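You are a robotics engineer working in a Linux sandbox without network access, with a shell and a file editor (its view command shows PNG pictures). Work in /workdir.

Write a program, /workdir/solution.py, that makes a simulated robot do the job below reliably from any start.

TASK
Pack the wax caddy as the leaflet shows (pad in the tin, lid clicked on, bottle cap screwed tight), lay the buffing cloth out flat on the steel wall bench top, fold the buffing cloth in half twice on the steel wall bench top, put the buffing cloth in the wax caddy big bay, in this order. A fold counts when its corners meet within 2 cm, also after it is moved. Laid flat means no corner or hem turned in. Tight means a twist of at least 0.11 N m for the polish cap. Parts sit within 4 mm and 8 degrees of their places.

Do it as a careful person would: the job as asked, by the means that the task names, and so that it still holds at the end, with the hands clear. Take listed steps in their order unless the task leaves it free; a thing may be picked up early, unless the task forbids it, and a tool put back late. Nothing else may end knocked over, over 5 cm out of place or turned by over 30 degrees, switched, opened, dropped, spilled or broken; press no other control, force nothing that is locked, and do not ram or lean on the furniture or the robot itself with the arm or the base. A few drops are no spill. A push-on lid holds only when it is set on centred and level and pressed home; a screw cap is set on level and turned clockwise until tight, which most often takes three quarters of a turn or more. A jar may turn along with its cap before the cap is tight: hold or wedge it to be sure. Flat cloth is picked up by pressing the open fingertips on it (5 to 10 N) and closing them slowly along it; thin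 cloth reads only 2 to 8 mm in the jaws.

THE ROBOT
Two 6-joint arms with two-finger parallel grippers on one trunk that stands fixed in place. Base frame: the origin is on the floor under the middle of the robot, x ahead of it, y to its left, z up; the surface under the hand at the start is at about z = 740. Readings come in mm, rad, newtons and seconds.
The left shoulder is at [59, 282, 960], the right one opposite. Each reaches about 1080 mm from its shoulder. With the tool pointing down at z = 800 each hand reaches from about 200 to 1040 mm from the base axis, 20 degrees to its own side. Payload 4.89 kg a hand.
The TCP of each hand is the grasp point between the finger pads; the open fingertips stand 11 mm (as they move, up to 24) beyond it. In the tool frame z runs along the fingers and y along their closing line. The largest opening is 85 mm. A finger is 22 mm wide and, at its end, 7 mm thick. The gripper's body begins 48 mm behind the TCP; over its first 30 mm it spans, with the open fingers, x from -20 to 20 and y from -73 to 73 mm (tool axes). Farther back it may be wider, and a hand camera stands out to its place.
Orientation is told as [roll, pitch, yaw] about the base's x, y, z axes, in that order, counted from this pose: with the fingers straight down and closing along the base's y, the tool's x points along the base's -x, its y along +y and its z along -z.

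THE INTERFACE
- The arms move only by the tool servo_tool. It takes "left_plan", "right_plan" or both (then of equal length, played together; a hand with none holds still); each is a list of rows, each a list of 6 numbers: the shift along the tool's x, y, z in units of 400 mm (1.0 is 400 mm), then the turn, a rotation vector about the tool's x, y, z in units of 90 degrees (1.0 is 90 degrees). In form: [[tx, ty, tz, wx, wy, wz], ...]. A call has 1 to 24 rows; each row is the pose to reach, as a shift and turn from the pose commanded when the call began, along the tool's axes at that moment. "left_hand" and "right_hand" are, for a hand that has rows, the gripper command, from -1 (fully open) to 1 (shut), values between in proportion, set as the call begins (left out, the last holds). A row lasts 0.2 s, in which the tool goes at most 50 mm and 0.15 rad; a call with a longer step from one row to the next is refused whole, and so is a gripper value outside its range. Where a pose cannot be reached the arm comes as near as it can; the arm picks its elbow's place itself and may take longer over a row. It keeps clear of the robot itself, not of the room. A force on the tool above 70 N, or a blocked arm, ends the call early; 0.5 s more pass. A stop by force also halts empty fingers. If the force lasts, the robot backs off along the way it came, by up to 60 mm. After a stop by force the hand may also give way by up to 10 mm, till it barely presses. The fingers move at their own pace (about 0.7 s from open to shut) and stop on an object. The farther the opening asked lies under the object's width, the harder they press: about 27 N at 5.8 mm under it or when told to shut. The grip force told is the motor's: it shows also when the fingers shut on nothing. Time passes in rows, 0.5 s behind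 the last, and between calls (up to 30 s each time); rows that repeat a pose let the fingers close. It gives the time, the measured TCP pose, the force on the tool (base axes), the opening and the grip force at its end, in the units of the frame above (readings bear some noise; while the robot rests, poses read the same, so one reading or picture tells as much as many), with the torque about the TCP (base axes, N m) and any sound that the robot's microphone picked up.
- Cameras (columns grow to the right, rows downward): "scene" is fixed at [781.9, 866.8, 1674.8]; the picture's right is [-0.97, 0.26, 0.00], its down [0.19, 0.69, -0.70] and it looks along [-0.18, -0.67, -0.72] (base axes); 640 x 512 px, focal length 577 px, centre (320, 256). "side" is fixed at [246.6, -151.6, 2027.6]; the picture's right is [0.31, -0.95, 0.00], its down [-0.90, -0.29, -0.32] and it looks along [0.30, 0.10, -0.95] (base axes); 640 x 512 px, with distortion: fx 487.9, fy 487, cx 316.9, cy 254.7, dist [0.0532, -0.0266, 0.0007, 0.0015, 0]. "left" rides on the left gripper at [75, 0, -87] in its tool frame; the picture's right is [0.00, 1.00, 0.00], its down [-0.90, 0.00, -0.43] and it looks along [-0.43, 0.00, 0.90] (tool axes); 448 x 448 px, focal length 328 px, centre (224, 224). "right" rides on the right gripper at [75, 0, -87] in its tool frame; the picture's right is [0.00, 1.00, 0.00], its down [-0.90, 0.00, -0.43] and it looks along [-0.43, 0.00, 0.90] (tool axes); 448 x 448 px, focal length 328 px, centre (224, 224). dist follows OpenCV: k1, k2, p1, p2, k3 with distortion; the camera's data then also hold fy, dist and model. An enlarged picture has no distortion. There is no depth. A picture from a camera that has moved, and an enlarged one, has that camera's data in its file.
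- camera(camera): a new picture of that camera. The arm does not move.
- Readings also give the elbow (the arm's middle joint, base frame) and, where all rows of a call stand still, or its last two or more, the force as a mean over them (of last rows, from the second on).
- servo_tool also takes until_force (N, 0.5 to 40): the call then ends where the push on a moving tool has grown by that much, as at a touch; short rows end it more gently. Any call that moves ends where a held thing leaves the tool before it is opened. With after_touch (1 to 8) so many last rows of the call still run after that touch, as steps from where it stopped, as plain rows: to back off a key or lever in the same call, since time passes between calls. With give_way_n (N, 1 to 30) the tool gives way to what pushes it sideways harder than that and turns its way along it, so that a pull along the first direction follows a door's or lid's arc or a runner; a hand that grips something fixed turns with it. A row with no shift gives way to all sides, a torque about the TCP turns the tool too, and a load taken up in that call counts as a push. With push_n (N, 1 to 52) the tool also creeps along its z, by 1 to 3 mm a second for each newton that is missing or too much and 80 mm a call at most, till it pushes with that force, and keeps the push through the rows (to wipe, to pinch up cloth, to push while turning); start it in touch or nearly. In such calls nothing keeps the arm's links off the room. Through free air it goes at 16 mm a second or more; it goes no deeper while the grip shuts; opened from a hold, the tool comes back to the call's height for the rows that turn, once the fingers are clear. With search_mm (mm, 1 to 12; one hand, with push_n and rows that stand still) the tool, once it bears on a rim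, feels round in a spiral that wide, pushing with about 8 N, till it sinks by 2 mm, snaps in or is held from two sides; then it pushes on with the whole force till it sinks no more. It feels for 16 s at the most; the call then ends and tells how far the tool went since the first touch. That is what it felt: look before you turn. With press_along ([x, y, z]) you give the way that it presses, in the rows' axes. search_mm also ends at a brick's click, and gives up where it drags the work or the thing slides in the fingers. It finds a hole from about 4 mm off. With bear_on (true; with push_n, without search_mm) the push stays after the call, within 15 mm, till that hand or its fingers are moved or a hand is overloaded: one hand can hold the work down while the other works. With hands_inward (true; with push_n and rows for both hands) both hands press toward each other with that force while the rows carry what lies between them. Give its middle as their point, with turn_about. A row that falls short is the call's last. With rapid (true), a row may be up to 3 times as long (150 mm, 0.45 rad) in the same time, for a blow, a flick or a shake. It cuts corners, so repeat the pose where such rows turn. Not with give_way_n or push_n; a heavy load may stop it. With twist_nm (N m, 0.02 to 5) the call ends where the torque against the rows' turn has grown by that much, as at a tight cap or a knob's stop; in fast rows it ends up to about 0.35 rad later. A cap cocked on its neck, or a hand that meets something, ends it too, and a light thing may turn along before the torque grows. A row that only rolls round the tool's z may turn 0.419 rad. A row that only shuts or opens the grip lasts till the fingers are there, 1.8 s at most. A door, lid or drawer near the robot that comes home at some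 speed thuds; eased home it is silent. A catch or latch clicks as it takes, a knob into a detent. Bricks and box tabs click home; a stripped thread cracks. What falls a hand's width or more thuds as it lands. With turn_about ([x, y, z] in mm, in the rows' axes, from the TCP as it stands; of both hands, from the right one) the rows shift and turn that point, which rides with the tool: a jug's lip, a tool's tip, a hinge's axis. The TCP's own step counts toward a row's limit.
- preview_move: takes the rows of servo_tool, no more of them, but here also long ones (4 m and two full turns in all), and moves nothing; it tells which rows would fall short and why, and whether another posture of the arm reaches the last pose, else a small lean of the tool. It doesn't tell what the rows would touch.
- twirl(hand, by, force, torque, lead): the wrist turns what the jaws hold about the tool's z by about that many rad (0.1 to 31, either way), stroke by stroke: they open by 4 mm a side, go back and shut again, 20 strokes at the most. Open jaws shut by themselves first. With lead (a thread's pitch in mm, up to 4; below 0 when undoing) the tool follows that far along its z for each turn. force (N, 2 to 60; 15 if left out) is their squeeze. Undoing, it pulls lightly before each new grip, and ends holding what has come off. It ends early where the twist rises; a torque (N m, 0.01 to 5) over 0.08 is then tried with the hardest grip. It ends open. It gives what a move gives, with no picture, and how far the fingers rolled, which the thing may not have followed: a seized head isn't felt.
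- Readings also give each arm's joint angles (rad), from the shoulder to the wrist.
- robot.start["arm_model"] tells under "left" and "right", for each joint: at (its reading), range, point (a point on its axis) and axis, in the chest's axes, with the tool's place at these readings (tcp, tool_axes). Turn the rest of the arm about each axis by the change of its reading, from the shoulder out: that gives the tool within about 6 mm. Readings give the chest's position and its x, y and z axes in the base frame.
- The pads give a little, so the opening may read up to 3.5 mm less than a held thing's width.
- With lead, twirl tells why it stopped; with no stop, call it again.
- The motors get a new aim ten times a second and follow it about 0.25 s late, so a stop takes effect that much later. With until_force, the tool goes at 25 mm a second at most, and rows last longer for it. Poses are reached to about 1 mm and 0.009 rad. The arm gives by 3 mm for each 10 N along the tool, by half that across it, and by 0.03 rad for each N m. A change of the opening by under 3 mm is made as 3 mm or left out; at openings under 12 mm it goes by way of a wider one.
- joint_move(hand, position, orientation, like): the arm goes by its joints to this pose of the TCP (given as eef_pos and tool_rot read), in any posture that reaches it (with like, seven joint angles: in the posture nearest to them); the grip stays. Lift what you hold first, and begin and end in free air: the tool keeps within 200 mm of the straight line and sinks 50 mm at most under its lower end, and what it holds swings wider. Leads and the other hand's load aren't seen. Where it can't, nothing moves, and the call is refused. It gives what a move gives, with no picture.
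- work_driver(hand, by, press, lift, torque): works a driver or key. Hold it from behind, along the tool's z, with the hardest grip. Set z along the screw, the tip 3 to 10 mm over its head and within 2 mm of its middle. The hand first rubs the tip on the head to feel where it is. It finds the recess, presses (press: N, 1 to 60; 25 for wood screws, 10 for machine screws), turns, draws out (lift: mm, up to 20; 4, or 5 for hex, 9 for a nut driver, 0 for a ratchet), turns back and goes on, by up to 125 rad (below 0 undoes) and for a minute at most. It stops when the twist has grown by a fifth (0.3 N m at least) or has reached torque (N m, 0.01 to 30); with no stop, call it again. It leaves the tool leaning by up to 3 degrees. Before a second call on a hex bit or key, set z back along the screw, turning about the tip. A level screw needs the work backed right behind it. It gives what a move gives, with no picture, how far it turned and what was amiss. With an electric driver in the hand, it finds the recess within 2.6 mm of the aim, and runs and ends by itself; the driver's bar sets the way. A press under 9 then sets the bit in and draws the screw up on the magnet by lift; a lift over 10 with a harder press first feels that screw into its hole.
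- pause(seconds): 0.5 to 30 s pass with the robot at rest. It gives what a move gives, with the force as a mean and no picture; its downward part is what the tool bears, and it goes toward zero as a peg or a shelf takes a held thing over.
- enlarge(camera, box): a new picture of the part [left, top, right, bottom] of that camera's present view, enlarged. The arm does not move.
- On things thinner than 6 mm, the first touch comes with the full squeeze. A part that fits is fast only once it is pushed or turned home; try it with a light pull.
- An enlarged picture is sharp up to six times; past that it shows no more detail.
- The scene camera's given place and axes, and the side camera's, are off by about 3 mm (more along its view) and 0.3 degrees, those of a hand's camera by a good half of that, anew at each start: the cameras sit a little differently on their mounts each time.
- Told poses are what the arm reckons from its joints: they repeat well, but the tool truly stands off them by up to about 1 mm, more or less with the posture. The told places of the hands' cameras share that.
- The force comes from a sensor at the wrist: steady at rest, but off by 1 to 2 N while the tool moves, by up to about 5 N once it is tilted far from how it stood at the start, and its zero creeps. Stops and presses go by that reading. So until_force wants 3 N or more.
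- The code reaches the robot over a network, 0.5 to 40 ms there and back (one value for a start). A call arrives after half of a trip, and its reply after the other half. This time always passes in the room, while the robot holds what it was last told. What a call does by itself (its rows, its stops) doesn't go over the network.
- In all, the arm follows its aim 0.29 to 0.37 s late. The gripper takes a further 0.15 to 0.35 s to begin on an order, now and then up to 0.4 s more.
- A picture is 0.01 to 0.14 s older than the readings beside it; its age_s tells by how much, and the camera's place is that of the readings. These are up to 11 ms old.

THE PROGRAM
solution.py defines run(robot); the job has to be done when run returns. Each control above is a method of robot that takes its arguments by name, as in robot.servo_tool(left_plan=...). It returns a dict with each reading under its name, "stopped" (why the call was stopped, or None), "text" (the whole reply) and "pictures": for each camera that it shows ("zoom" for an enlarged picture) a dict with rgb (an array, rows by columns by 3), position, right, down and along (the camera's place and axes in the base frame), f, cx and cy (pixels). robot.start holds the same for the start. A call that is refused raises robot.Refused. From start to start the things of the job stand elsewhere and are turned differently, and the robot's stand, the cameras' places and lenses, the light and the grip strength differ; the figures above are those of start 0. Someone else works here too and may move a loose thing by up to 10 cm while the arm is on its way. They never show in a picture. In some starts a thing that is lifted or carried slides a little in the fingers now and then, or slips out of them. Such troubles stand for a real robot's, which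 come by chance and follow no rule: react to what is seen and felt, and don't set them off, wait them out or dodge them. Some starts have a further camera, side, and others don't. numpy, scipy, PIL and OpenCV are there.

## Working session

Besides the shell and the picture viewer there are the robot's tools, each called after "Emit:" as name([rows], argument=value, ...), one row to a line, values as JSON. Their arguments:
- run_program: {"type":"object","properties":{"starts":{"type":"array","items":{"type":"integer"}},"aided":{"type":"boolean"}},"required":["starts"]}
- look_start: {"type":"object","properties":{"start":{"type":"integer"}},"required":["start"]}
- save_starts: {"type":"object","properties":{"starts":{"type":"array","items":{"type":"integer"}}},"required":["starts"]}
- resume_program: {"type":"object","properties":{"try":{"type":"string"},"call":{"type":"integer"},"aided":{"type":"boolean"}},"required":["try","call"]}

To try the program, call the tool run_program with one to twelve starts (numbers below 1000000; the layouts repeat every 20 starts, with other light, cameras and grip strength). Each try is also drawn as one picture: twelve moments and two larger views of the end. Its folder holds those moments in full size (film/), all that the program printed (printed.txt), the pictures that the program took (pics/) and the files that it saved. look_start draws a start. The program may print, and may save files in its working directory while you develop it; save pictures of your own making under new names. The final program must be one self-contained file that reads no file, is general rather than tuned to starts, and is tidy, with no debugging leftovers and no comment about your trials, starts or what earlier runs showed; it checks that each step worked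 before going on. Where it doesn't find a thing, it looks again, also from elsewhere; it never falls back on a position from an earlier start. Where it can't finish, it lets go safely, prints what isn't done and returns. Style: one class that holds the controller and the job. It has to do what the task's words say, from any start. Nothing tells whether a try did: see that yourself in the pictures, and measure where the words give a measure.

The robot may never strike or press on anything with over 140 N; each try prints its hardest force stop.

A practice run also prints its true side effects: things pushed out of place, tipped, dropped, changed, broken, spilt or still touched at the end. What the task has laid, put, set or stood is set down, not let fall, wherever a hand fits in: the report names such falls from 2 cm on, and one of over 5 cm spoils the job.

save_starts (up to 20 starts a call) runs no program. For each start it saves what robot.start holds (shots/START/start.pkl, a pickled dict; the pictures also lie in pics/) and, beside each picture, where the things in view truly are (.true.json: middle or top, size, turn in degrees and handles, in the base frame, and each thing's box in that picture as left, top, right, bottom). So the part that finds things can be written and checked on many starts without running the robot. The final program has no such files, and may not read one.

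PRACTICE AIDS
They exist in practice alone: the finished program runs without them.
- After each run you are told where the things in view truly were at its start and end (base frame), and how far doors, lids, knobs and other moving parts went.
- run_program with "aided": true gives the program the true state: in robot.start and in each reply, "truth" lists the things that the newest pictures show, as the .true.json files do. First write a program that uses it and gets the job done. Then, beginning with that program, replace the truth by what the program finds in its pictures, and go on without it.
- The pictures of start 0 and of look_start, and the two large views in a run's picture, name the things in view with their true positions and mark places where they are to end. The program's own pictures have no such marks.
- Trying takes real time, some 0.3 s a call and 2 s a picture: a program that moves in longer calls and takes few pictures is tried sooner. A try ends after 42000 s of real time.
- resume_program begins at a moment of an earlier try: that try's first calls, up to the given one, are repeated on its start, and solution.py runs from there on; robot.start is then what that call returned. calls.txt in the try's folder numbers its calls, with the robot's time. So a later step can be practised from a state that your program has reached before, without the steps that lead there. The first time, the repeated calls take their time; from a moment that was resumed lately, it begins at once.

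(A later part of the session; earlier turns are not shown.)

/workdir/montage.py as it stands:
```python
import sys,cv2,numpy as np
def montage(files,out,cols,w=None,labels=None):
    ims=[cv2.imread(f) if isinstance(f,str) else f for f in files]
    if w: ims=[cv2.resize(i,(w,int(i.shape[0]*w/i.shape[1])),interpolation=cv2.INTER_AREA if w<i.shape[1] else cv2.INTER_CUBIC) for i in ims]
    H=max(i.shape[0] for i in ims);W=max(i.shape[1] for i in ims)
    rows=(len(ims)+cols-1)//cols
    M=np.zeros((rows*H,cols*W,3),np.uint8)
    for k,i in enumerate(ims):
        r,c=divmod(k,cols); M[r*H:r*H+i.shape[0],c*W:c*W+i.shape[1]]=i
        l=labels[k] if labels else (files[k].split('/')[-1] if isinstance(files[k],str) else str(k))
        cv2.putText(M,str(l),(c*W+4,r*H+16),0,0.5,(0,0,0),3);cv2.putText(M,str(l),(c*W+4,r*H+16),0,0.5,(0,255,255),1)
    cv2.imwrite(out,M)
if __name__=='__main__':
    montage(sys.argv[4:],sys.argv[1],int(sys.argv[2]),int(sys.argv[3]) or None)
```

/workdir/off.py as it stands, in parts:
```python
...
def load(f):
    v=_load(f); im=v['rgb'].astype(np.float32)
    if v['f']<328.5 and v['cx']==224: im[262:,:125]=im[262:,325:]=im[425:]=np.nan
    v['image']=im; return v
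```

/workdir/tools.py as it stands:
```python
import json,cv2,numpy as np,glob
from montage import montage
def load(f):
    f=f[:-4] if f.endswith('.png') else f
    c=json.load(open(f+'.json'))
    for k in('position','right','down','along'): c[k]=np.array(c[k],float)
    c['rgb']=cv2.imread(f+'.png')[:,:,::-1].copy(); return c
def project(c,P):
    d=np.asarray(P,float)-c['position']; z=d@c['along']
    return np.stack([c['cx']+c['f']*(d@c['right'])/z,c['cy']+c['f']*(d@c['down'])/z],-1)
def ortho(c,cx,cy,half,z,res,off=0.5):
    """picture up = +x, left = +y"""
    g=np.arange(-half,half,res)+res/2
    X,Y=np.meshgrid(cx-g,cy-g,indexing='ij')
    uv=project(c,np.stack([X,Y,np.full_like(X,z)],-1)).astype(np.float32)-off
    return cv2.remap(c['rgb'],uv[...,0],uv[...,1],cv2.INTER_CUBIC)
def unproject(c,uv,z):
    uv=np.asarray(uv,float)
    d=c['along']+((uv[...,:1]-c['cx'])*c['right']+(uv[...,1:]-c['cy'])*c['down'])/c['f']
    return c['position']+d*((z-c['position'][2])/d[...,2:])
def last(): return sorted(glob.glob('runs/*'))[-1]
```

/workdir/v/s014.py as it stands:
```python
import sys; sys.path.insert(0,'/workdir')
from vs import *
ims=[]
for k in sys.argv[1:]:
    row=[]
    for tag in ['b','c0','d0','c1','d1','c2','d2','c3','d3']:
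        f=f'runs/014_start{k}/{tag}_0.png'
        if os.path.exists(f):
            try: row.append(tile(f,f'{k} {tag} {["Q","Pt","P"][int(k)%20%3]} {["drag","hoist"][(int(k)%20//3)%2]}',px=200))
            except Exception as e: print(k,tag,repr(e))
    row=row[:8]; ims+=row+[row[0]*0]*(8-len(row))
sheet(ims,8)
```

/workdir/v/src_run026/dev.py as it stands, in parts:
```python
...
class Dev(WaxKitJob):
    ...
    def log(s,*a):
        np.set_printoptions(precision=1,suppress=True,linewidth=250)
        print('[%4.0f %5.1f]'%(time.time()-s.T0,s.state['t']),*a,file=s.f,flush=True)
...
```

View /workdir/m1.png

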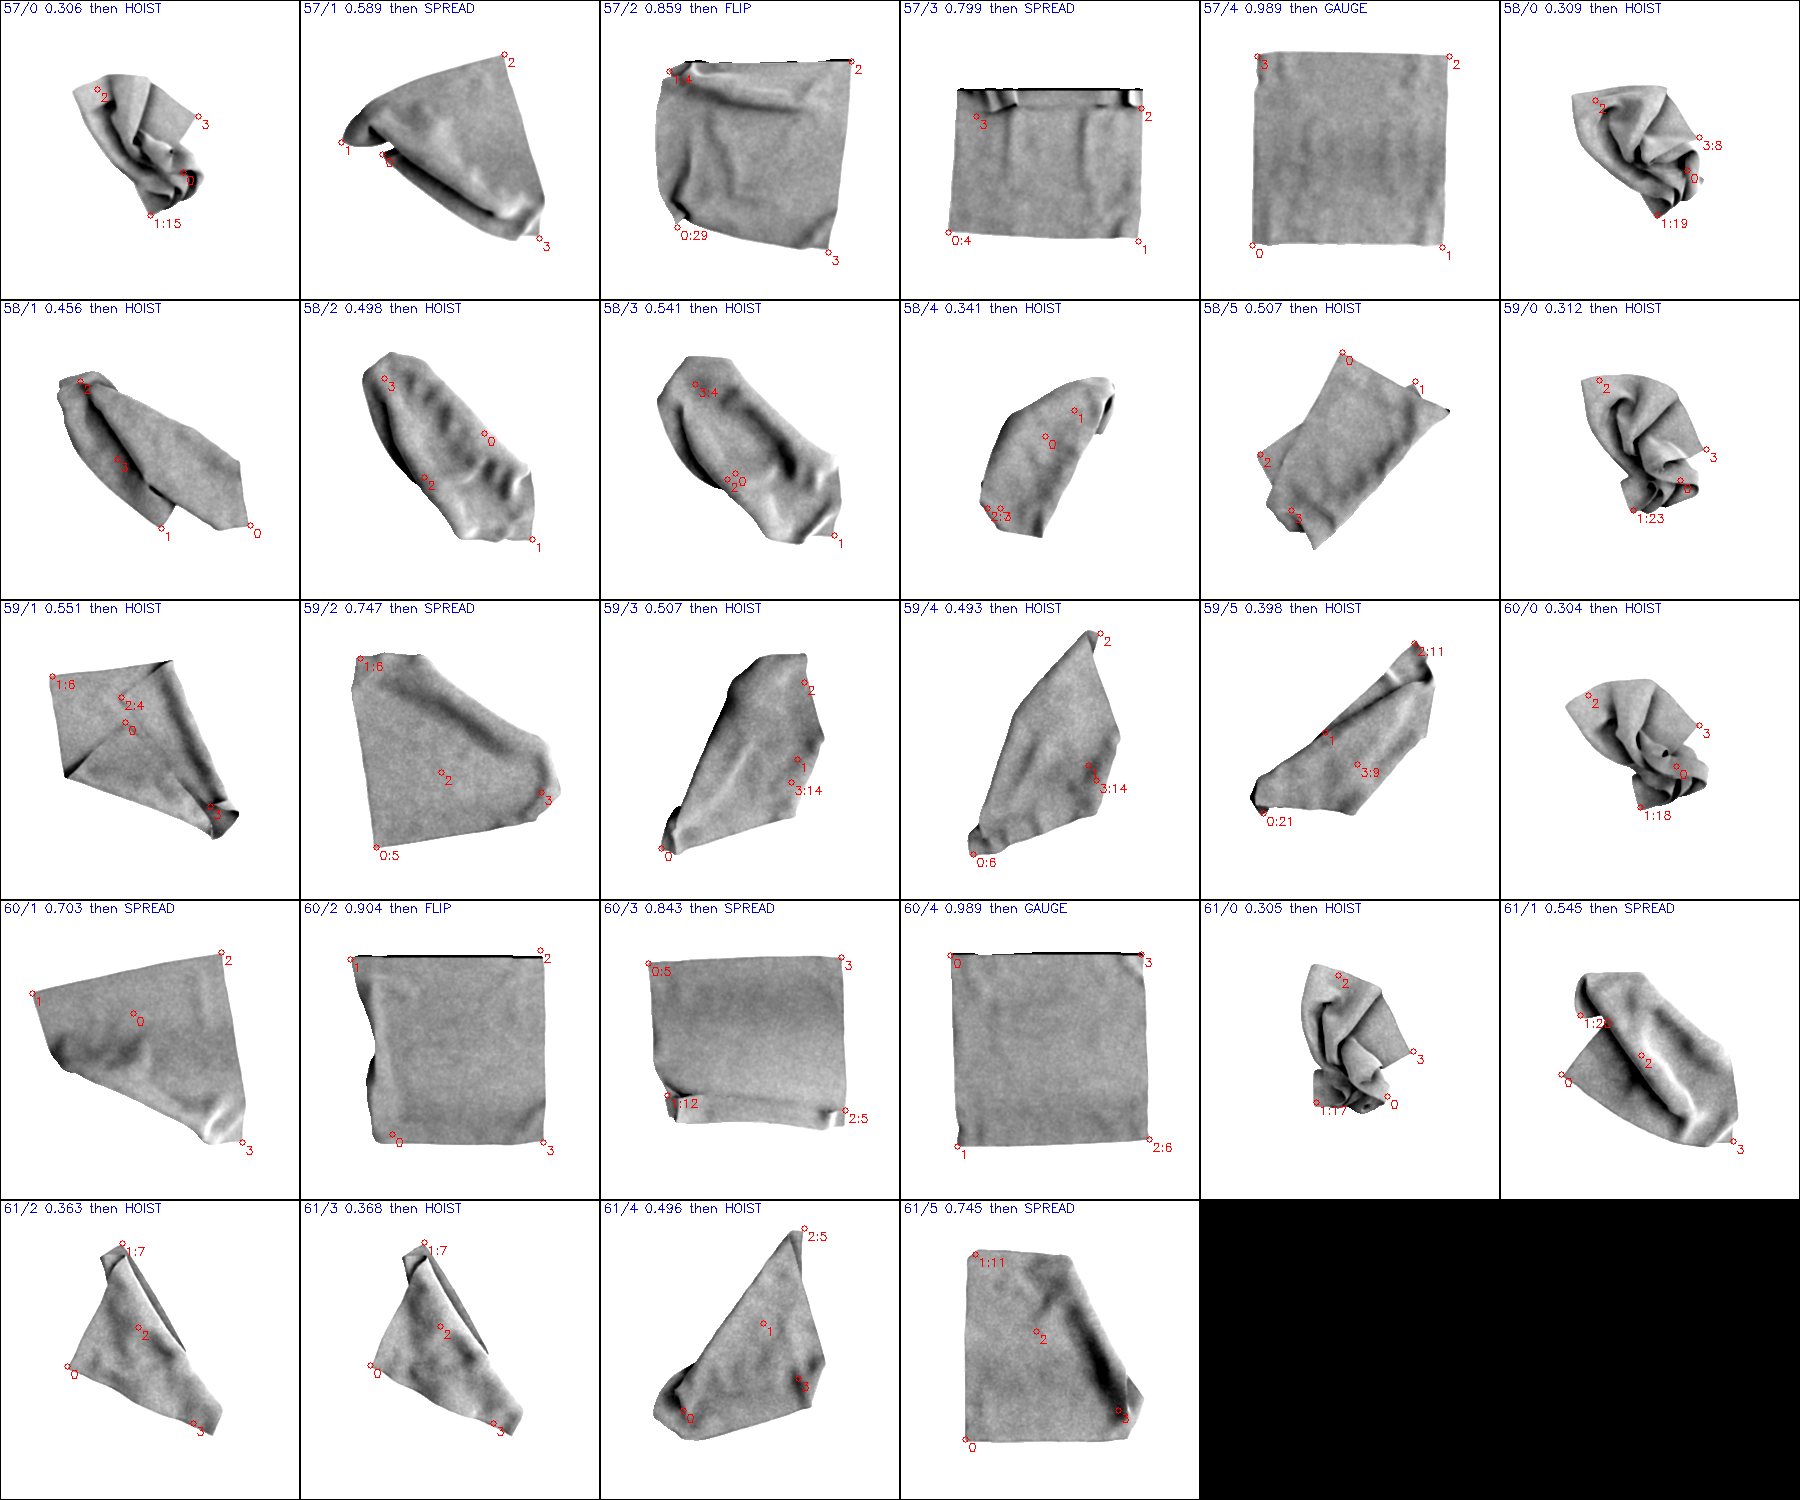

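```bash
cd /workdir; sed -i 's/^import sys;/import sys,os;/' v/s014.py; python3 v/s014.py 0 1 2 3 4 5 6 8 9 10 13 17
```

```text
13 b TypeError("'NoneType' object is not subscriptable")Traceback (most recent call last):
  File "/workdir/v/s014.py", line 11, in <module>
    row=row[:8]; ims+=row+[row[0]*0]*(8-len(row))
                           ~~~^^^
IndexError: list index out of range
```

View /workdir/m1.png

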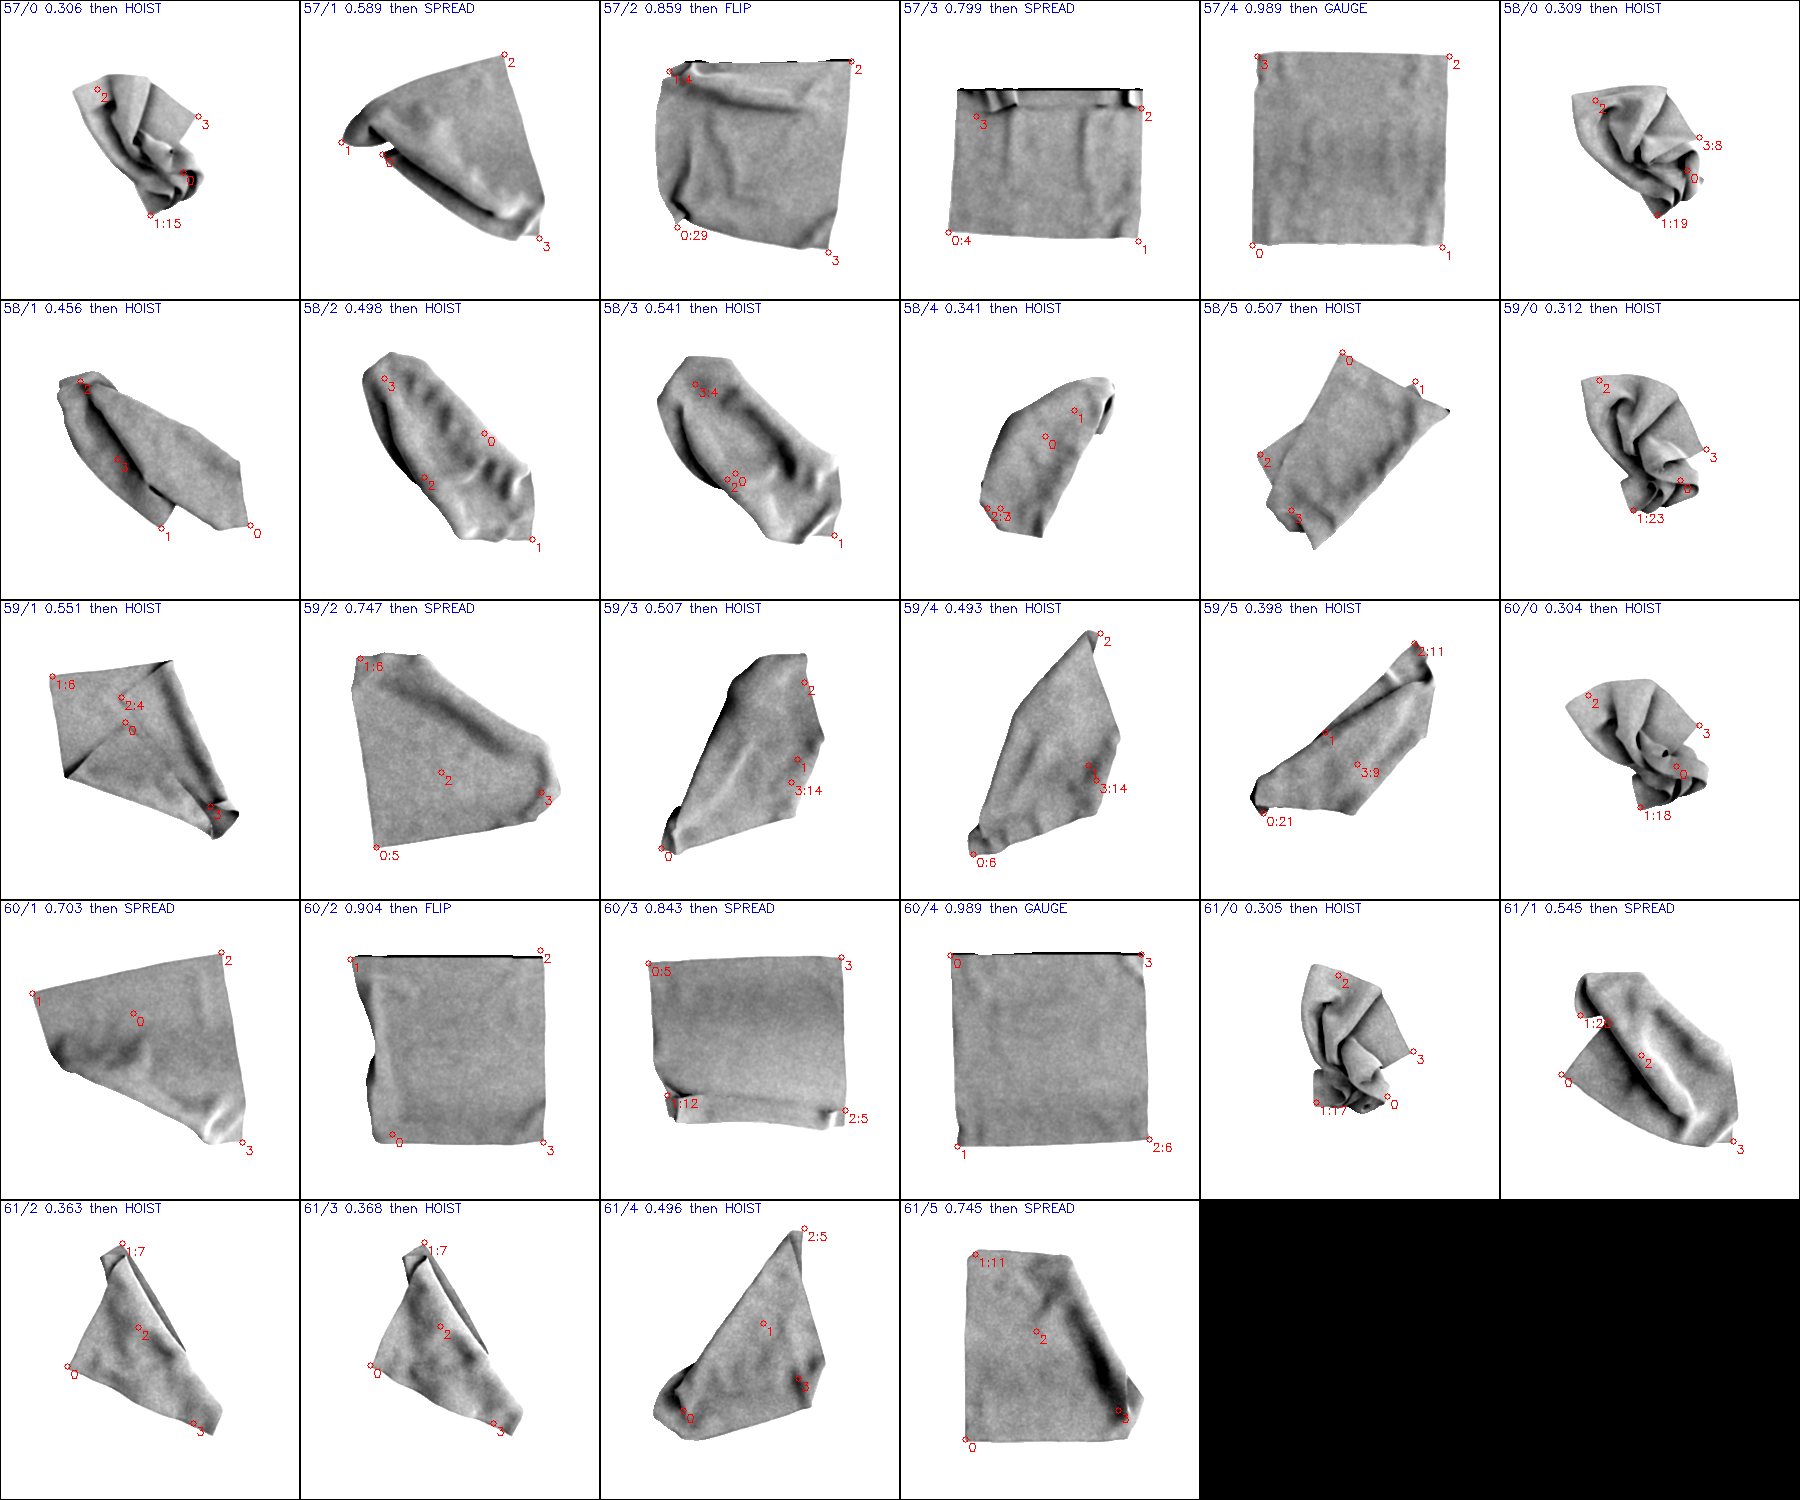

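```bash
cd /workdir; python3 v/s014.py 0 1 2 3 4 5 6 8 9 10 17 && echo ok
```

```text
ok
```

View /workdir/m1.png

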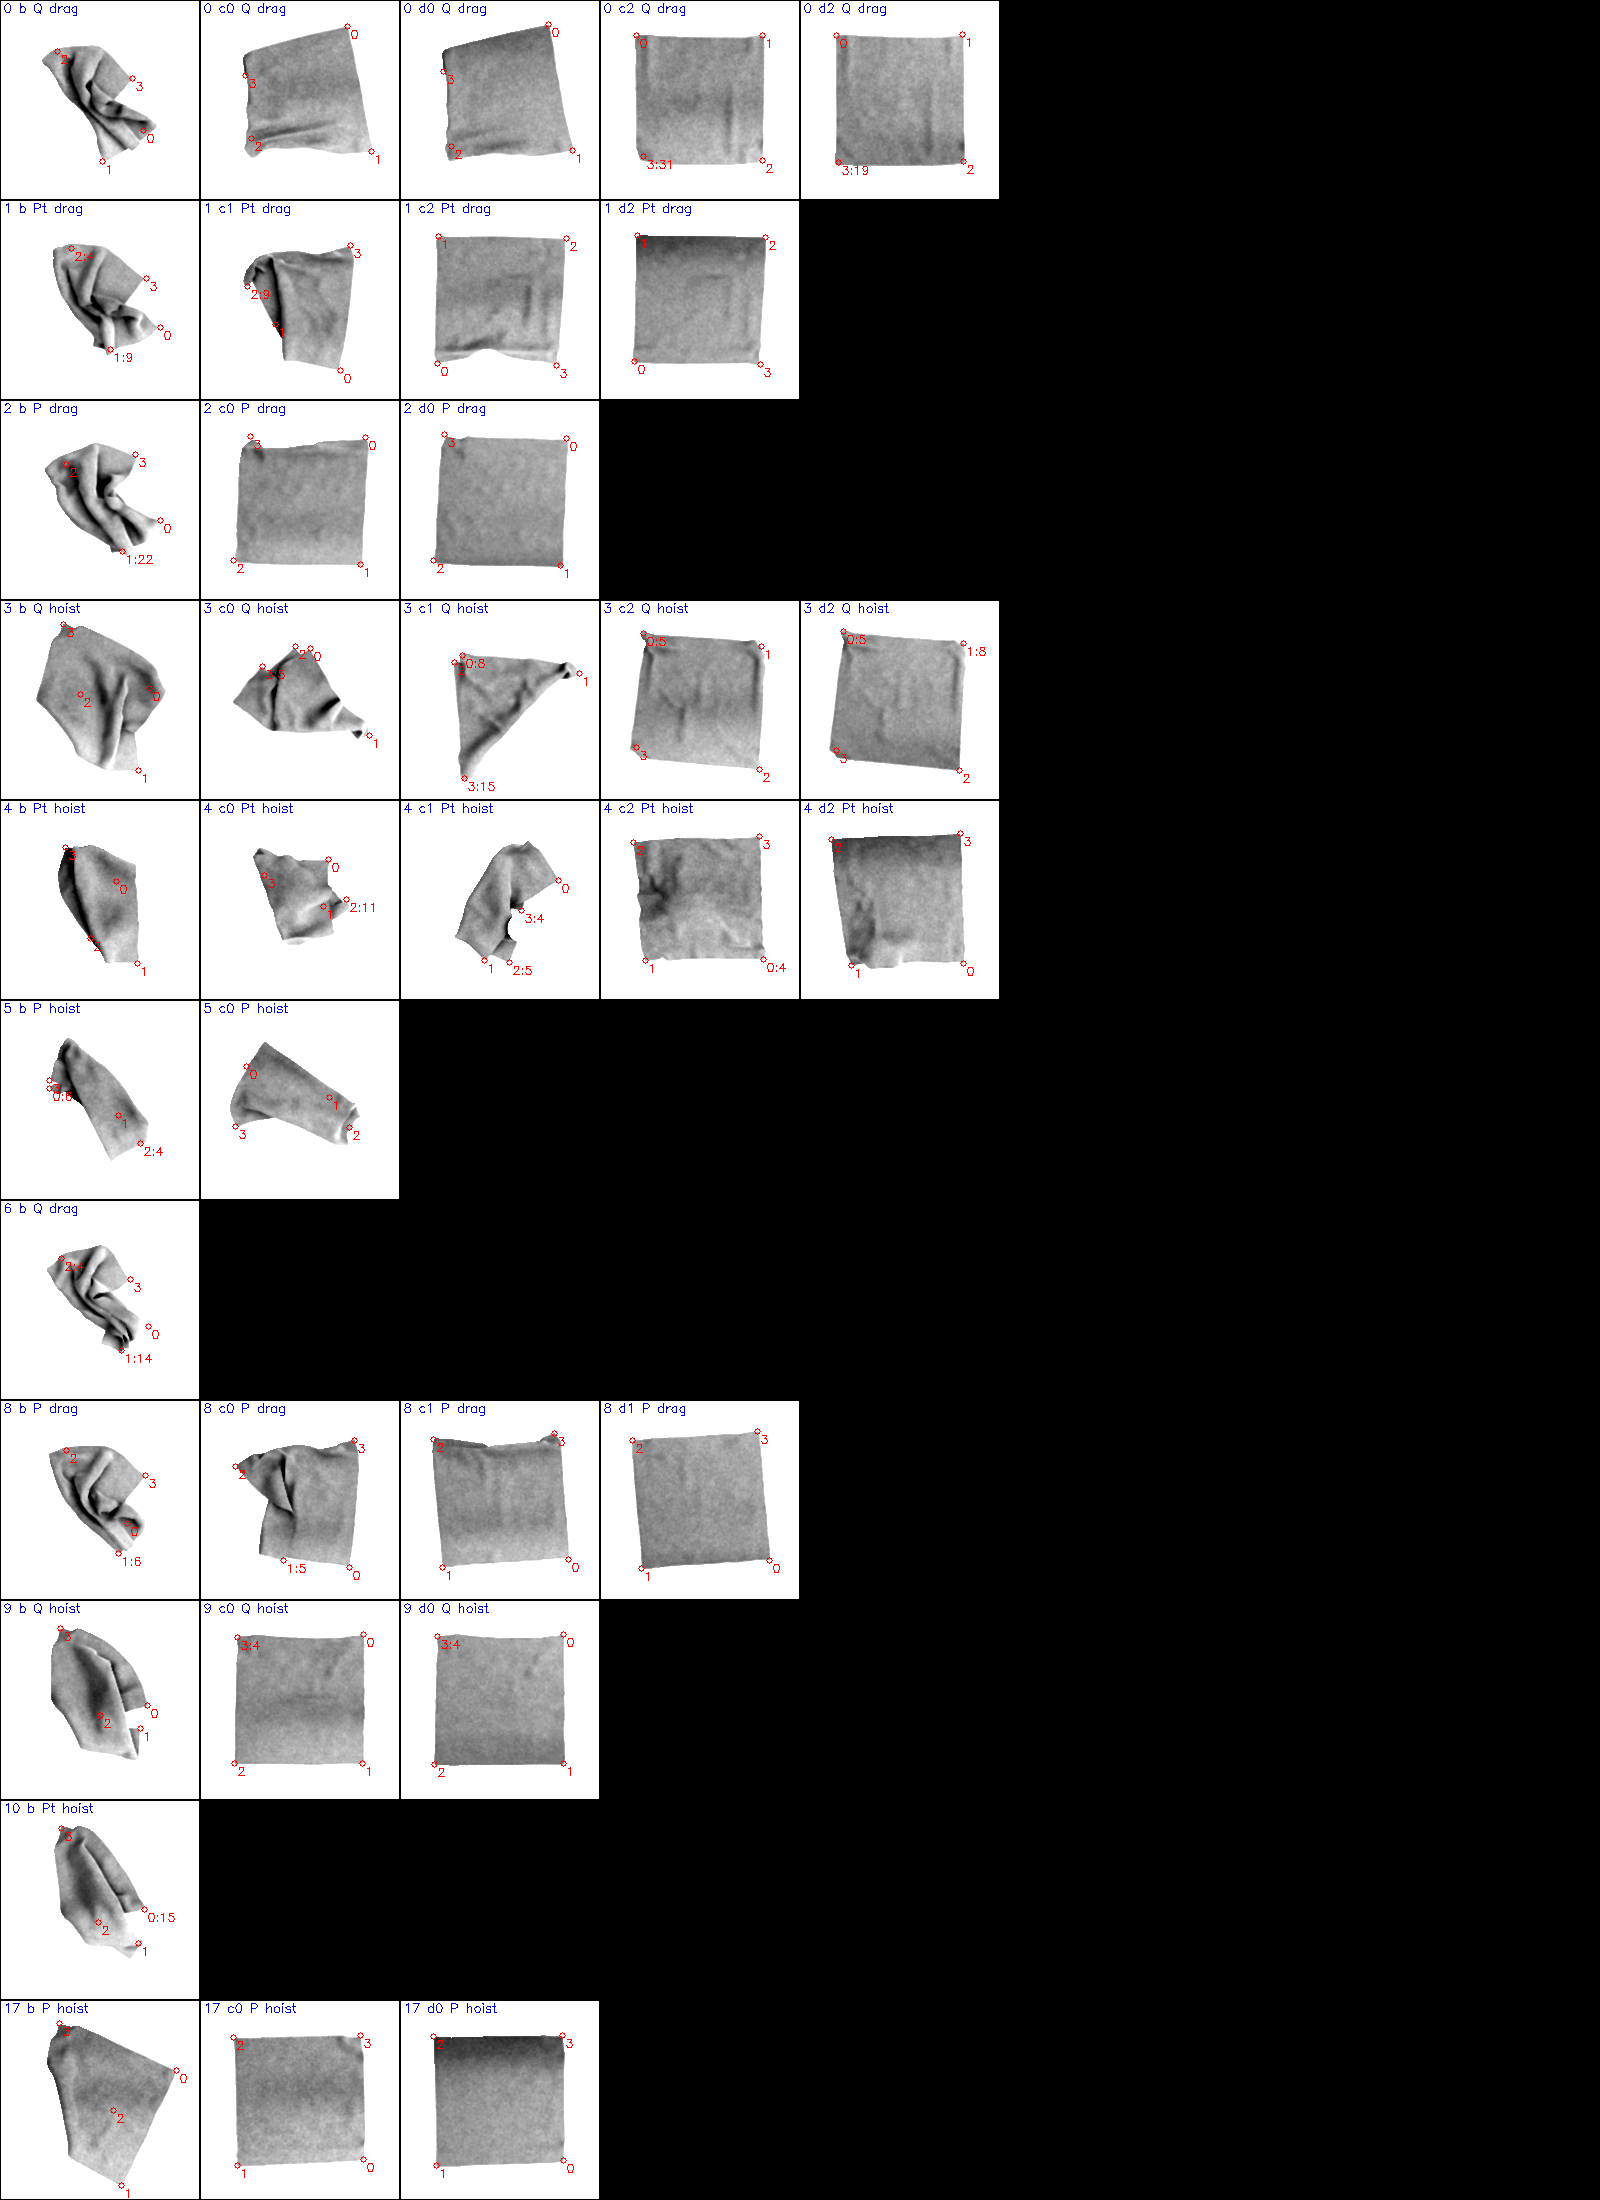

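```bash
cd /workdir; cat > v/hems.py <<'E'
import re,glob,sys
import numpy as np
for f in sorted(glob.glob('runs/%s_start*/log.txt'%sys.argv[1])):
    L=open(f).read().split('\n')
    for i,l in enumerate(L):
        if re.search(r'\] (SPREAD|FLIP)',l):
            out=[f.split('start')[1][:3].strip('/'),l.split('] ')[1][:6],re.search(r'pair [\d. +]+',L[i-1]).group(0)]
            for x in L[i+1:i+9]:
                if 'VIEW' in x: out.append('-> '+re.search(r'VIEW p\d+ ([\d.]+)',x).group(1)); break
                if 'spots' in x:
                    v=[float(a) for a in re.findall(r'-?\d+\.?\d*',x.split('spots')[1])]; out.append('D%d t%d'%(np.hypot(v[0]-v[3],v[1]-v[4]),np.degrees(np.arctan2(v[1]-v[4],v[0]-v[3]))-90))
                for t in ('shut','lifted','taut'):
                    if '] '+t in x: out.append(x.split('] ')[1].split(' |')[0]+' '+'/'.join(re.findall(r' (o[\d.]+ g\d+)',x)).replace(' ',''))
            print(*out)
E
python3 v/hems.py 026; python3 v/hems.py 019 | head -40
```

```text
52 SPREAD pair 1.5 0.3 + 0.4  D208 t-24 shut o2.9g12/o6.5g7 lifted o2.9g12/o0.0g23 -> 0.344
52 SPREAD pair 1.5 2.4 + 0.3  D193 t-21 shut o2.4g9/o3.6g30 lifted o2.4g9/o3.6g29 taut 262 o2.4g9/o3.6g29 -> 0.459
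52 SPREAD pair 2.1 0.4 + 0.4  D203 t-63 shut o6.5g8/o2.9g11 lifted o2.4g30/o2.9g11 taut 185 o2.4g29/o2.4g20 -> 0.915
52 FLIP pair 3.3 1.6 + 0.5  D228 t80 shut o2.9g10/o2.9g6 lifted o2.4g10/o2.9g6 taut 212 o2.4g9/o2.9g6
53 SPREAD pair 0.5 0.3 + 0.0  D224 t12 shut o2.9g5/o3.6g6 lifted o2.9g5/o1.7g31 taut 201 o2.9g5/o1.7g31 -> 0.956
53 SPREAD pair 1.3 1.3 + 0.1  D230 t0 shut o2.4g30/o2.4g30 lifted o2.4g30/o2.4g30 taut 213 o2.4g31/o2.4g31 -> 0.984
54 SPREAD pair 2.3 1.1 + 0.1  D219 t8 shut o3.2g4/o2.4g25 lifted o2.9g4/o2.4g25 taut 198 o2.9g4/o2.4g26 -> 0.898
54 SPREAD pair 0.3 1.8 + 0.4  D229 t-1 shut o2.9g28/o2.4g28 lifted o2.9g28/o2.4g28 taut 198 o2.9g28/o2.4g29 -> 0.872
54 FLIP pair 0.5 1.2 + 0.2  D226 t1 shut o2.9g28/o2.9g6 lifted o2.9g28/o2.9g5 taut 198 o2.9g29/o2.9g5 -> 0.761
54 SPREAD pair 2.6 0.9 + 0.1  D229 t-9 shut o2.4g12/o2.9g7 lifted o2.4g12/o2.9g7 taut 198 o2.4g12/o2.9g7 -> 0.967
54 SPREAD pair 1.4 3.2 + 0.1  D233 t0 shut o2.9g8/o2.4g28 lifted o2.9g7/o2.4g29 taut 213 o2.9g7/o2.4g28 -> 0.963
54 FLIP pair 3.0 1.7 + 0.9  D234 t-87 shut o2.4g28/o2.9g6 lifted o2.4g28/o2.9g7 taut 212 o2.4g28/o2.9g6 -> 0.746
54 SPREAD pair 1.0 5.8 + 0.4  D234 t0 shut o2.4g5/o3.5g4 lifted o2.4g5/o3.2g4 taut 210 o1.9g4/o3.2g4 -> 0.949
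55 SPREAD pair 0.8 1.0 + 0.4  D225 t81 shut o2.4g6/o2.4g15 lifted o1.9g3/o2.4g15 taut 217 o2.4g4/o2.4g15 -> 0.979
56 SPREAD pair 0.2 2.7 + 0.8  D178 t-39 shut o1.6g2/o3.2g34 lifted o0.8g0/o3.2g33 taut 262 o0.8g0/o3.2g33 -> 0.294
56 SPREAD pair 3.2 0.9 + 0.2  D181 t36 shut o2.7g15/o2.4g34 lifted o2.4g14/o2.4g33 taut 169 o2.4g15/o2.4g33 -> 0.968
57 SPREAD pair 0.7 0.9 + 0.6  D213 t23 shut o1.9g38/o2.6g33 lifted o1.9g38/o2.6g32 taut 189 o1.9g37/o2.6g32 -> 0.859
57 FLIP pair 1.6 0.5 + 0.5  D231 t82 shut o2.6g38/o2.6g37 lifted o2.6g37/o2.6g37 taut 212 o2.6g37/o2.6g37 -> 0.799
57 SPREAD pair 1.6 2.3 + 0.0  D233 t-1 shut o2.6g38/o2.6g37 lifted o2.6g37/o2.6g38 taut 212 o2.6g38/o2.6g38 -> 0.989
58 SPREAD pair 3.2 0.6 + 0.4  D207 t-65 shut o2.8g10/o4.7g5 lifted o2.5g11/o2.5g24 taut 197 o2.5g11/o2.5g24 -> 0.950
58 FLIP pair 2.4 2.1 + 0.8  D220 t-85 shut o2.8g10/o2.8g9 lifted o2.8g10/o2.8g9 taut 213 o2.8g10/o2.8g9 -> 0.831
58 SPREAD pair 3.6 2.2 + 0.3  D239 t-1 shut o3.1g6/o2.5g20 lifted o2.8g6/o2.5g20 taut 215 o3.1g6/o2.5g20
59 SPREAD pair 4.2 2.4 + 0.2  D229 t15 shut o1.2g7/o2.4g25 lifted o0.0g0/o2.4g25 -> 0.507
60 SPREAD pair 0.6 1.0 + 0.1  D226 t11 shut o3.8g6/o2.6g11 lifted o2.6g33/o1.9g9 taut 209 o2.6g34/o2.6g10 -> 0.904
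60 FLIP pair 1.2 1.2 + 0.1  D232 t1 shut o2.6g34/o2.6g33 lifted o2.6g34/o2.6g34 taut 213 o2.6g33/o2.6g33 -> 0.843
60 SPREAD pair 1.0 1.8 + 0.0  D237 t1 shut o2.6g34/o2.6g34 lifted o2.6g33/o2.6g34 taut 214 o2.6g33/o2.6g33 -> 0.989
61 SPREAD pair 2.8 0.5 + 0.3  D206 t-22 shut o2.9g10/o1.2g5 lifted o2.9g9/o1.2g4 taut 200 o2.9g9/o0.0g0 -> 0.363
61 SPREAD pair 2.9 2.1 + 0.6  D213 t8 shut o2.0g40/o2.3g40 lifted o2.0g40/o2.3g40 taut 198 o2.0g40/o2.3g40 -> 0.817
61 FLIP pair 3.3 1.5 + 0.4  D236 t79 shut o0.9g41/o2.9g5 lifted o0.0g33/o2.9g4 -> 0.367
62 SPREAD pair 2.4 1.0 + 0.4  D187 t28 shut o3.2g11/o5.9g5 lifted o2.9g8/o0.0g26 -> 0.503
63 SPREAD pair 1.1 3.6 + 0.2  D221 t1 shut o2.3g33/o2.0g38 lifted o2.3g33/o2.0g38 taut 198 o2.3g33/o2.0g38 -> 0.973
63 FLIP pair 1.4 0.9 + 0.0  D232 t1 shut o2.3g39/o2.3g39 lifted o2.3g39/o2.3g38 taut 213 o2.3g38/o2.3g38 -> 0.801
63 SPREAD pair 1.3 1.3 + 0.6  D239 t39 shut o7.3g5/o2.3g12 lifted o0.0g26/o2.3g12 -> 0.441
40 SPREAD pair 3.8 0.4 + 0.2  D180 t-21 shut o3.7g9/o1.9g9 lifted o2.5g5/o1.9g8 taut 170 o2.5g6/o2.5g9 -> 0.826
40 SPREAD pair 2.0 0.8 + 0.7  D232 t-87 shut o2.5g28/o2.5g28 lifted o2.5g28/o2.5g29 taut 212 o2.5g28/o2.5g28 -> 0.871
40 SPREAD pair 1.1 1.2 + 0.1  D232 t-1 shut o2.8g8/o2.8g10 lifted o2.8g8/o2.8g11 taut 212 o2.8g8/o2.8g10 -> 0.877
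40 SPREAD pair 1.1 1.4 + 0.1  D231 t0 shut o2.5g28/o2.8g5 lifted o2.5g29/o2.8g4 taut 213 o2.5g28/o2.8g4 -> 0.875
40 SPREAD pair 1.2 2.0 + 0.1  D230 t0 shut o2.5g24/o2.8g6 lifted o2.5g24/o2.8g6 taut 213 o2.5g24/o2.8g6 -> 0.879
40 SPREAD pair 1.6 1.6 + 0.0  D231 t0 shut o2.8g7/o2.8g11 lifted o2.8g6/o2.8g10 taut 214 o2.8g7/o2.8g11 -> 0.878
40 SPREAD pair 1.0 1.8 + 0.0  D232 t0 shut o2.8g10/o2.5g29 lifted o2.8g10/o2.5g28 taut 213 o2.8g10/o2.5g29 -> 0.831
40 SPREAD pair 1.0 1.4 + 0.8  D205 t-88 shut o2.5g24/o2.5g28 lifted o2.5g24/o2.5g29 taut 183 o2.5g24/o2.5g29 -> 0.856
40 SPREAD pair 1.4 1.2 + 0.7  D201 t-86 shut o4.0g8/o2.5g28 lifted o4.3g8/o2.5g29 taut 184 o3.1g5/o2.5g29 -> 0.866
40 SPREAD pair 1.7 1.4 + 0.6  D191 t-80 -> 0.867
40 SPREAD pair 1.7 3.7 + 0.1  D216 t5 shut o1.2g2/o2.5g11 lifted o0.0g0/o1.9g10 taut 185 o0.0g0/o1.9g10 -> 0.413
41 SPREAD pair 0.9 0.8 + 1.3  D142 t72 shut o2.7g16/o1.9g37 lifted o2.4g15/o1.9g37 taut 129 o2.4g15/o1.9g37 -> 0.805
41 SPREAD pair 1.3 0.4 + 0.2  D231 t3 shut o2.4g28/o2.4g37 lifted o2.4g28/o2.4g38 taut 201 o2.4g28/o2.4g37 -> 0.949
41 SPREAD pair 1.4 0.8 + 0.0  D229 t2 shut o2.4g35/o2.4g37 lifted o2.4g35/o2.4g38 taut 199 o2.4g35/o2.4g37 -> 0.963
42 SPREAD pair 3.6 1.4 + 0.1  D153 t-1 shut o2.0g23/o2.4g31 lifted o2.0g23/o2.4g31 taut 212 o2.0g23/o2.4g31 -> 0.992
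43 SPREAD pair 3.1 0.4 + 0.6  D218 t-81 shut o2.0g42/o2.0g41 lifted o2.0g42/o2.0g41 taut 188 o2.0g41/o2.0g41 -> 0.974
44 SPREAD pair 3.6 0.4 + 0.2  D205 t20 shut o4.1g8/o1.7g27 lifted o1.9g3/o1.7g28 taut 219 o1.9g3/o1.7g27 -> 0.826
44 SPREAD pair 3.2 1.0 + 0.3  D224 t12 shut o2.4g4/o2.9g12 lifted o2.4g4/o2.9g12 taut 219 o2.4g5/o2.9g12 -> 0.805
44 SPREAD pair 3.4 0.6 + 0.9  D230 t-7 shut o4.8g4/o2.9g5 lifted o1.9g28/o2.9g5 taut 217 o1.9g28/o3.1g6 -> 0.816
44 SPREAD pair 3.0 0.8 + 0.3  D216 t8 shut o2.4g27/o2.4g27 lifted o2.4g28/o2.4g28 taut 197 o2.4g27/o2.4g28 -> 0.826
44 SPREAD pair 0.7 0.8 + 0.3  D234 t78 shut o3.1g2/o2.9g6 lifted o2.4g27/o2.9g6 taut 213 o2.4g27/o2.9g6 -> 0.888
44 SPREAD pair 0.9 0.9 + 0.0  D232 t0 shut o2.4g27/o2.9g6 lifted o2.4g27/o2.9g6 taut 213 o2.4g27/o2.9g6 -> 0.888
44 SPREAD pair 0.7 1.0 + 0.0  D233 t0 shut o2.9g9/o3.1g3 lifted o2.9g9/o2.9g2 taut 214 o2.9g9/o3.1g3 -> 0.890
44 SPREAD pair 0.8 1.2 + 0.0  D234 t0 shut o2.4g27/o2.4g27 lifted o2.4g27/o2.4g26 taut 213 o2.4g27/o2.4g27 -> 0.893
44 SPREAD pair 0.5 0.6 + 0.0  D233 t0 shut o2.9g5/o2.4g27 lifted o2.9g5/o2.4g27 taut 213 o2.9g5/o2.4g28 -> 0.899
44 SPREAD pair 0.7 0.6 + 0.0  D234 t0 shut o2.4g27/o2.4g20 lifted o2.4g28/o2.4g19 taut 212 o2.4g28/o2.4g19 -> 0.892
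44 SPREAD pair 0.3 1.0 + 0.0  D233 t0 shut o2.4g27/o2.4g19 lifted o2.4g28/o2.4g18 taut 213 o2.4g27/o2.4g18 -> 0.968
44 SPREAD pair 0.9 1.5 + 0.0  D234 t0 shut o2.4g28/o2.4g27 lifted o2.4g27/o2.4g27 taut 212 o2.4g27/o2.4g27 -> 0.976
44 SPREAD pair 1.0 0.9 + 0.0  D233 t0 shut o2.4g27/o2.4g28 lifted o2.4g28/o2.4g28 taut 213 o2.4g28/o2.4g27 -> 0.954
44 SPREAD pair 1.0 1.3 + 0.0  D234 t0 shut o2.4g27/o2.4g28 lifted o2.4g27/o2.4g27 taut 213 o2.4g27/o2.4g27
45 SPREAD pair 3.3 0.8 + 0.2  D229 t-23 shut o1.5g44/o2.4g44 lifted o1.5g44/o2.4g44 taut 211 o1.5g44/o2.4g45 -> 0.850
45 SPREAD pair 0.3 1.6 + 0.1  D233 t12 shut o2.7g5/o2.4g44 lifted o2.7g5/o2.1g45 taut 213 o2.7g5/o2.1g44 -> 0.982
45 SPREAD pair 0.2 2.3 + 0.0  D237 t-1 shut o2.7g12/o2.4g45 lifted o2.7g11/o2.4g44 taut 212 o2.7g12/o2.4g44 -> 0.988
45 SPREAD pair 0.6 1.0 + 0.1  D235 t-1 shut o2.7g6/o2.4g44 lifted o2.7g6/o2.4g45 taut 212 o2.7g6/o2.4g44 -> 0.986
45 SPREAD pair 0.3 1.4 + 0.0  D235 t0 shut o2.4g15/o2.7g9 lifted o2.4g15/o2.7g9 taut 212 o2.4g15/o2.7g8 -> 0.991
45 SPREAD pair 0.7 1.6 + 0.0  D234 t0 shut o2.7g13/o2.7g12 lifted o2.7g13/o2.7g12 taut 213 o2.7g13/o2.7g11 -> 0.987
45 SPREAD pair 0.8 1.5 + 0.0  D233 t0 shut o2.4g44/o2.7g6 lifted o2.4g44/o2.7g7 taut 213 o2.4g45/o2.7g7 -> 0.988
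45 SPREAD pair 0.6 1.2 + 0.0  D234 t0 shut o2.4g40/o2.4g44 lifted o2.4g40/o2.4g44 taut 212 o2.4g40/o2.4g44 -> 0.987
45 SPREAD pair 0.7 1.0 + 0.1  D233 t0 shut o2.4g44/o2.4g44 lifted o2.4g45/o2.4g44 taut 212 o2.4g44/o2.4g44 -> 0.988
45 SPREAD pair 0.6 1.2 + 0.0  D233 t0 shut o2.4g43/o2.4g44 lifted o2.4g43/o2.4g44 taut 213 o2.4g42/o2.4g44 -> 0.992Exception ignored on flushing sys.stdout:
BrokenPipeError: [Errno 32] Broken pipe
```

```bash
cd /workdir; cat off.py; cat > v/lays.py <<'E'
import pickle,json,glob,numpy as np
for k in range(20):
    T={}
    for f in glob.glob(f'shots/{k}/pics/*.true.json'):
        d=json.load(open(f)); d=d if isinstance(d,list) else d.get('things',d)
        for t in d: T[t['name']]=t
    L=T['leaflet']; a=np.radians(L['yaw']+90); R=np.array([[np.cos(a),np.sin(a)],[-np.sin(a),np.cos(a)]])
    foot=np.array(L['centre'][:2])+np.array([[-96.5,-210],[-96.5,210]])@R; bay=np.array(T['wax caddy']['centre'][:2])+[-39,0]
    w=np.array([min(760,foot[:,0].min()-45)-195,max(bay[1]+380,10)])
    print(k,foot.round().astype(int).tolist(),'bay',bay.round(),'work',w.round(),'near edge',round(w[0]-148),'bench near',round(bay[0]-11-390))
E
python3 v/lays.py; ls runs/043_start9/*.png; python3 montage.py m1.png 4 400 runs/043_start9/p*_{see,top}*.png runs/043_start9/p001*.png 2>&1 | tail -1
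```

```text
"""offline harness"""
import glob,json,sys,numpy as np,cv2,types,time
from tools import load,montage
ns={}; exec(''.join(open(f).read() for f in sorted(glob.glob('/workdir/src/[0-8]*.py'))),ns); globals().update({k:v for k,v in ns.items() if k[0]!='_'})
TRUE={'tin':'paste wax tin','pad':'applicator pad','lid':'wax tin lid','bottle':'polish bottle','cap':'polish cap','brush':'detail brush'}
def job():
    s=WaxKitJob(types.SimpleNamespace(start={})); s.log=s.say=lambda *a,**k:None; return s
np.set_printoptions(precision=2,suppress=True,linewidth=200)

_load=load
def load(f):
    v=_load(f); im=v['rgb'].astype(np.float32)
    if v['f']<328.5 and v['cx']==224: im[262:,:125]=im[262:,325:]=im[425:]=np.nan
    v['image']=im; return v
0 [[829, -224], [851, 196]] bay [ 691. -380.] work [565  10] near edge 417 bench near 290
1 [[807, -228], [800, 192]] bay [ 641. -380.] work [560.  10.] near edge 412 bench near 240
runs/043_start9/film.png
runs/043_start9/p001_run_.png
runs/043_start9/p002_see_before.png
runs/043_start9/p003_see_under.png
runs/043_start9/p004_see_narrow.png
runs/043_start9/p005_see_corner.png
runs/043_start9/p006_see_caught.png
runs/043_start9/p007_see_dragged.png
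runs/043_start9/p008_see_over.png
runs/043_start9/p009_see_fore.png
runs/043_start9/p010_see_coming.png
runs/043_start9/p011_see_laid.png
runs/043_start9/p012_top_FOLD2.pngTraceback (most recent call last):
  File "/workdir/v/lays.py", line 7, in <module>
    L=T['leaflet']; a=np.radians(L['yaw']+90); R=np.array([[np.cos(a),np.sin(a)],[-np.sin(a),np.cos(a)]])
      ~^^^^^^^^^^^
KeyError: 'leaflet'
```

```bash
cd /workdir; grep -h 'survey' runs/0{18,19,26}_start*/log.txt | python3 -c "
import sys,re,numpy as np
S=set()
for l in sys.stdin:
    v=[float(a) for a in re.findall(r'-?\d+\.?\d*',l.split('survey')[1])][:6]
    fx=min(v[2],v[4]); w=(min(760,fx-45)-195,max(v[1]+380,10))
    S.add((round(fx/5)*5,round(v[0]/5)*5,round(v[1]/5)*5,round(w[0]/5)*5-148,round(w[1]/5)*5,round(v[3]/10)*10))
for s in sorted(S): print(s)
" | uniq | awk '{printf "%s; ", $0}'; python3 montage.py m1.png 3 500 runs/043_start9/p001*.png runs/043_start9/p00[789]*.png runs/043_start9/p01[01]*.png
```

```text
(695, 590, -380, 307, 10, -240); (700, 590, -325, 312, 55, -180); (715, 590, -280, 327, 100, -140); (725, 590, -380, 337, 10, -190); (740, 590, -380, 352, 10, -180); (755, 550, -335, 367, 45, -150); (755, 585, -330, 367, 50, -150); (755, 590, -380, 367, 10, -220); (755, 590, -335, 367, 45, -120); (755, 635, -430, 367, 10, -240); (770, 590, -380, 382, 10, -240); (775, 640, -475, 387, 10, -290); (795, 635, -375, 407, 10, -230); (795, 635, -375, 407, 10, -220); (795, 640, -380, 407, 10, -230); (800, 635, -380, 412, 10, -180); (800, 640, -380, 412, 10, -180); (805, 640, -380, 417, 10, -220); (810, 690, -425, 417, 10, -300); (830, 685, -380, 417, 10, -240); (835, 690, -430, 417, 10, -260); (835, 690, -380, 417, 10, -220); (855, 690, -380, 417, 10, -190); (860, 690, -330, 417, 50, -130); (870, 690, -325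, 417, 55, -130); (930, 740, -435, 417, 10, -280); (930, 745, -435, 417, 10, -280); 
```

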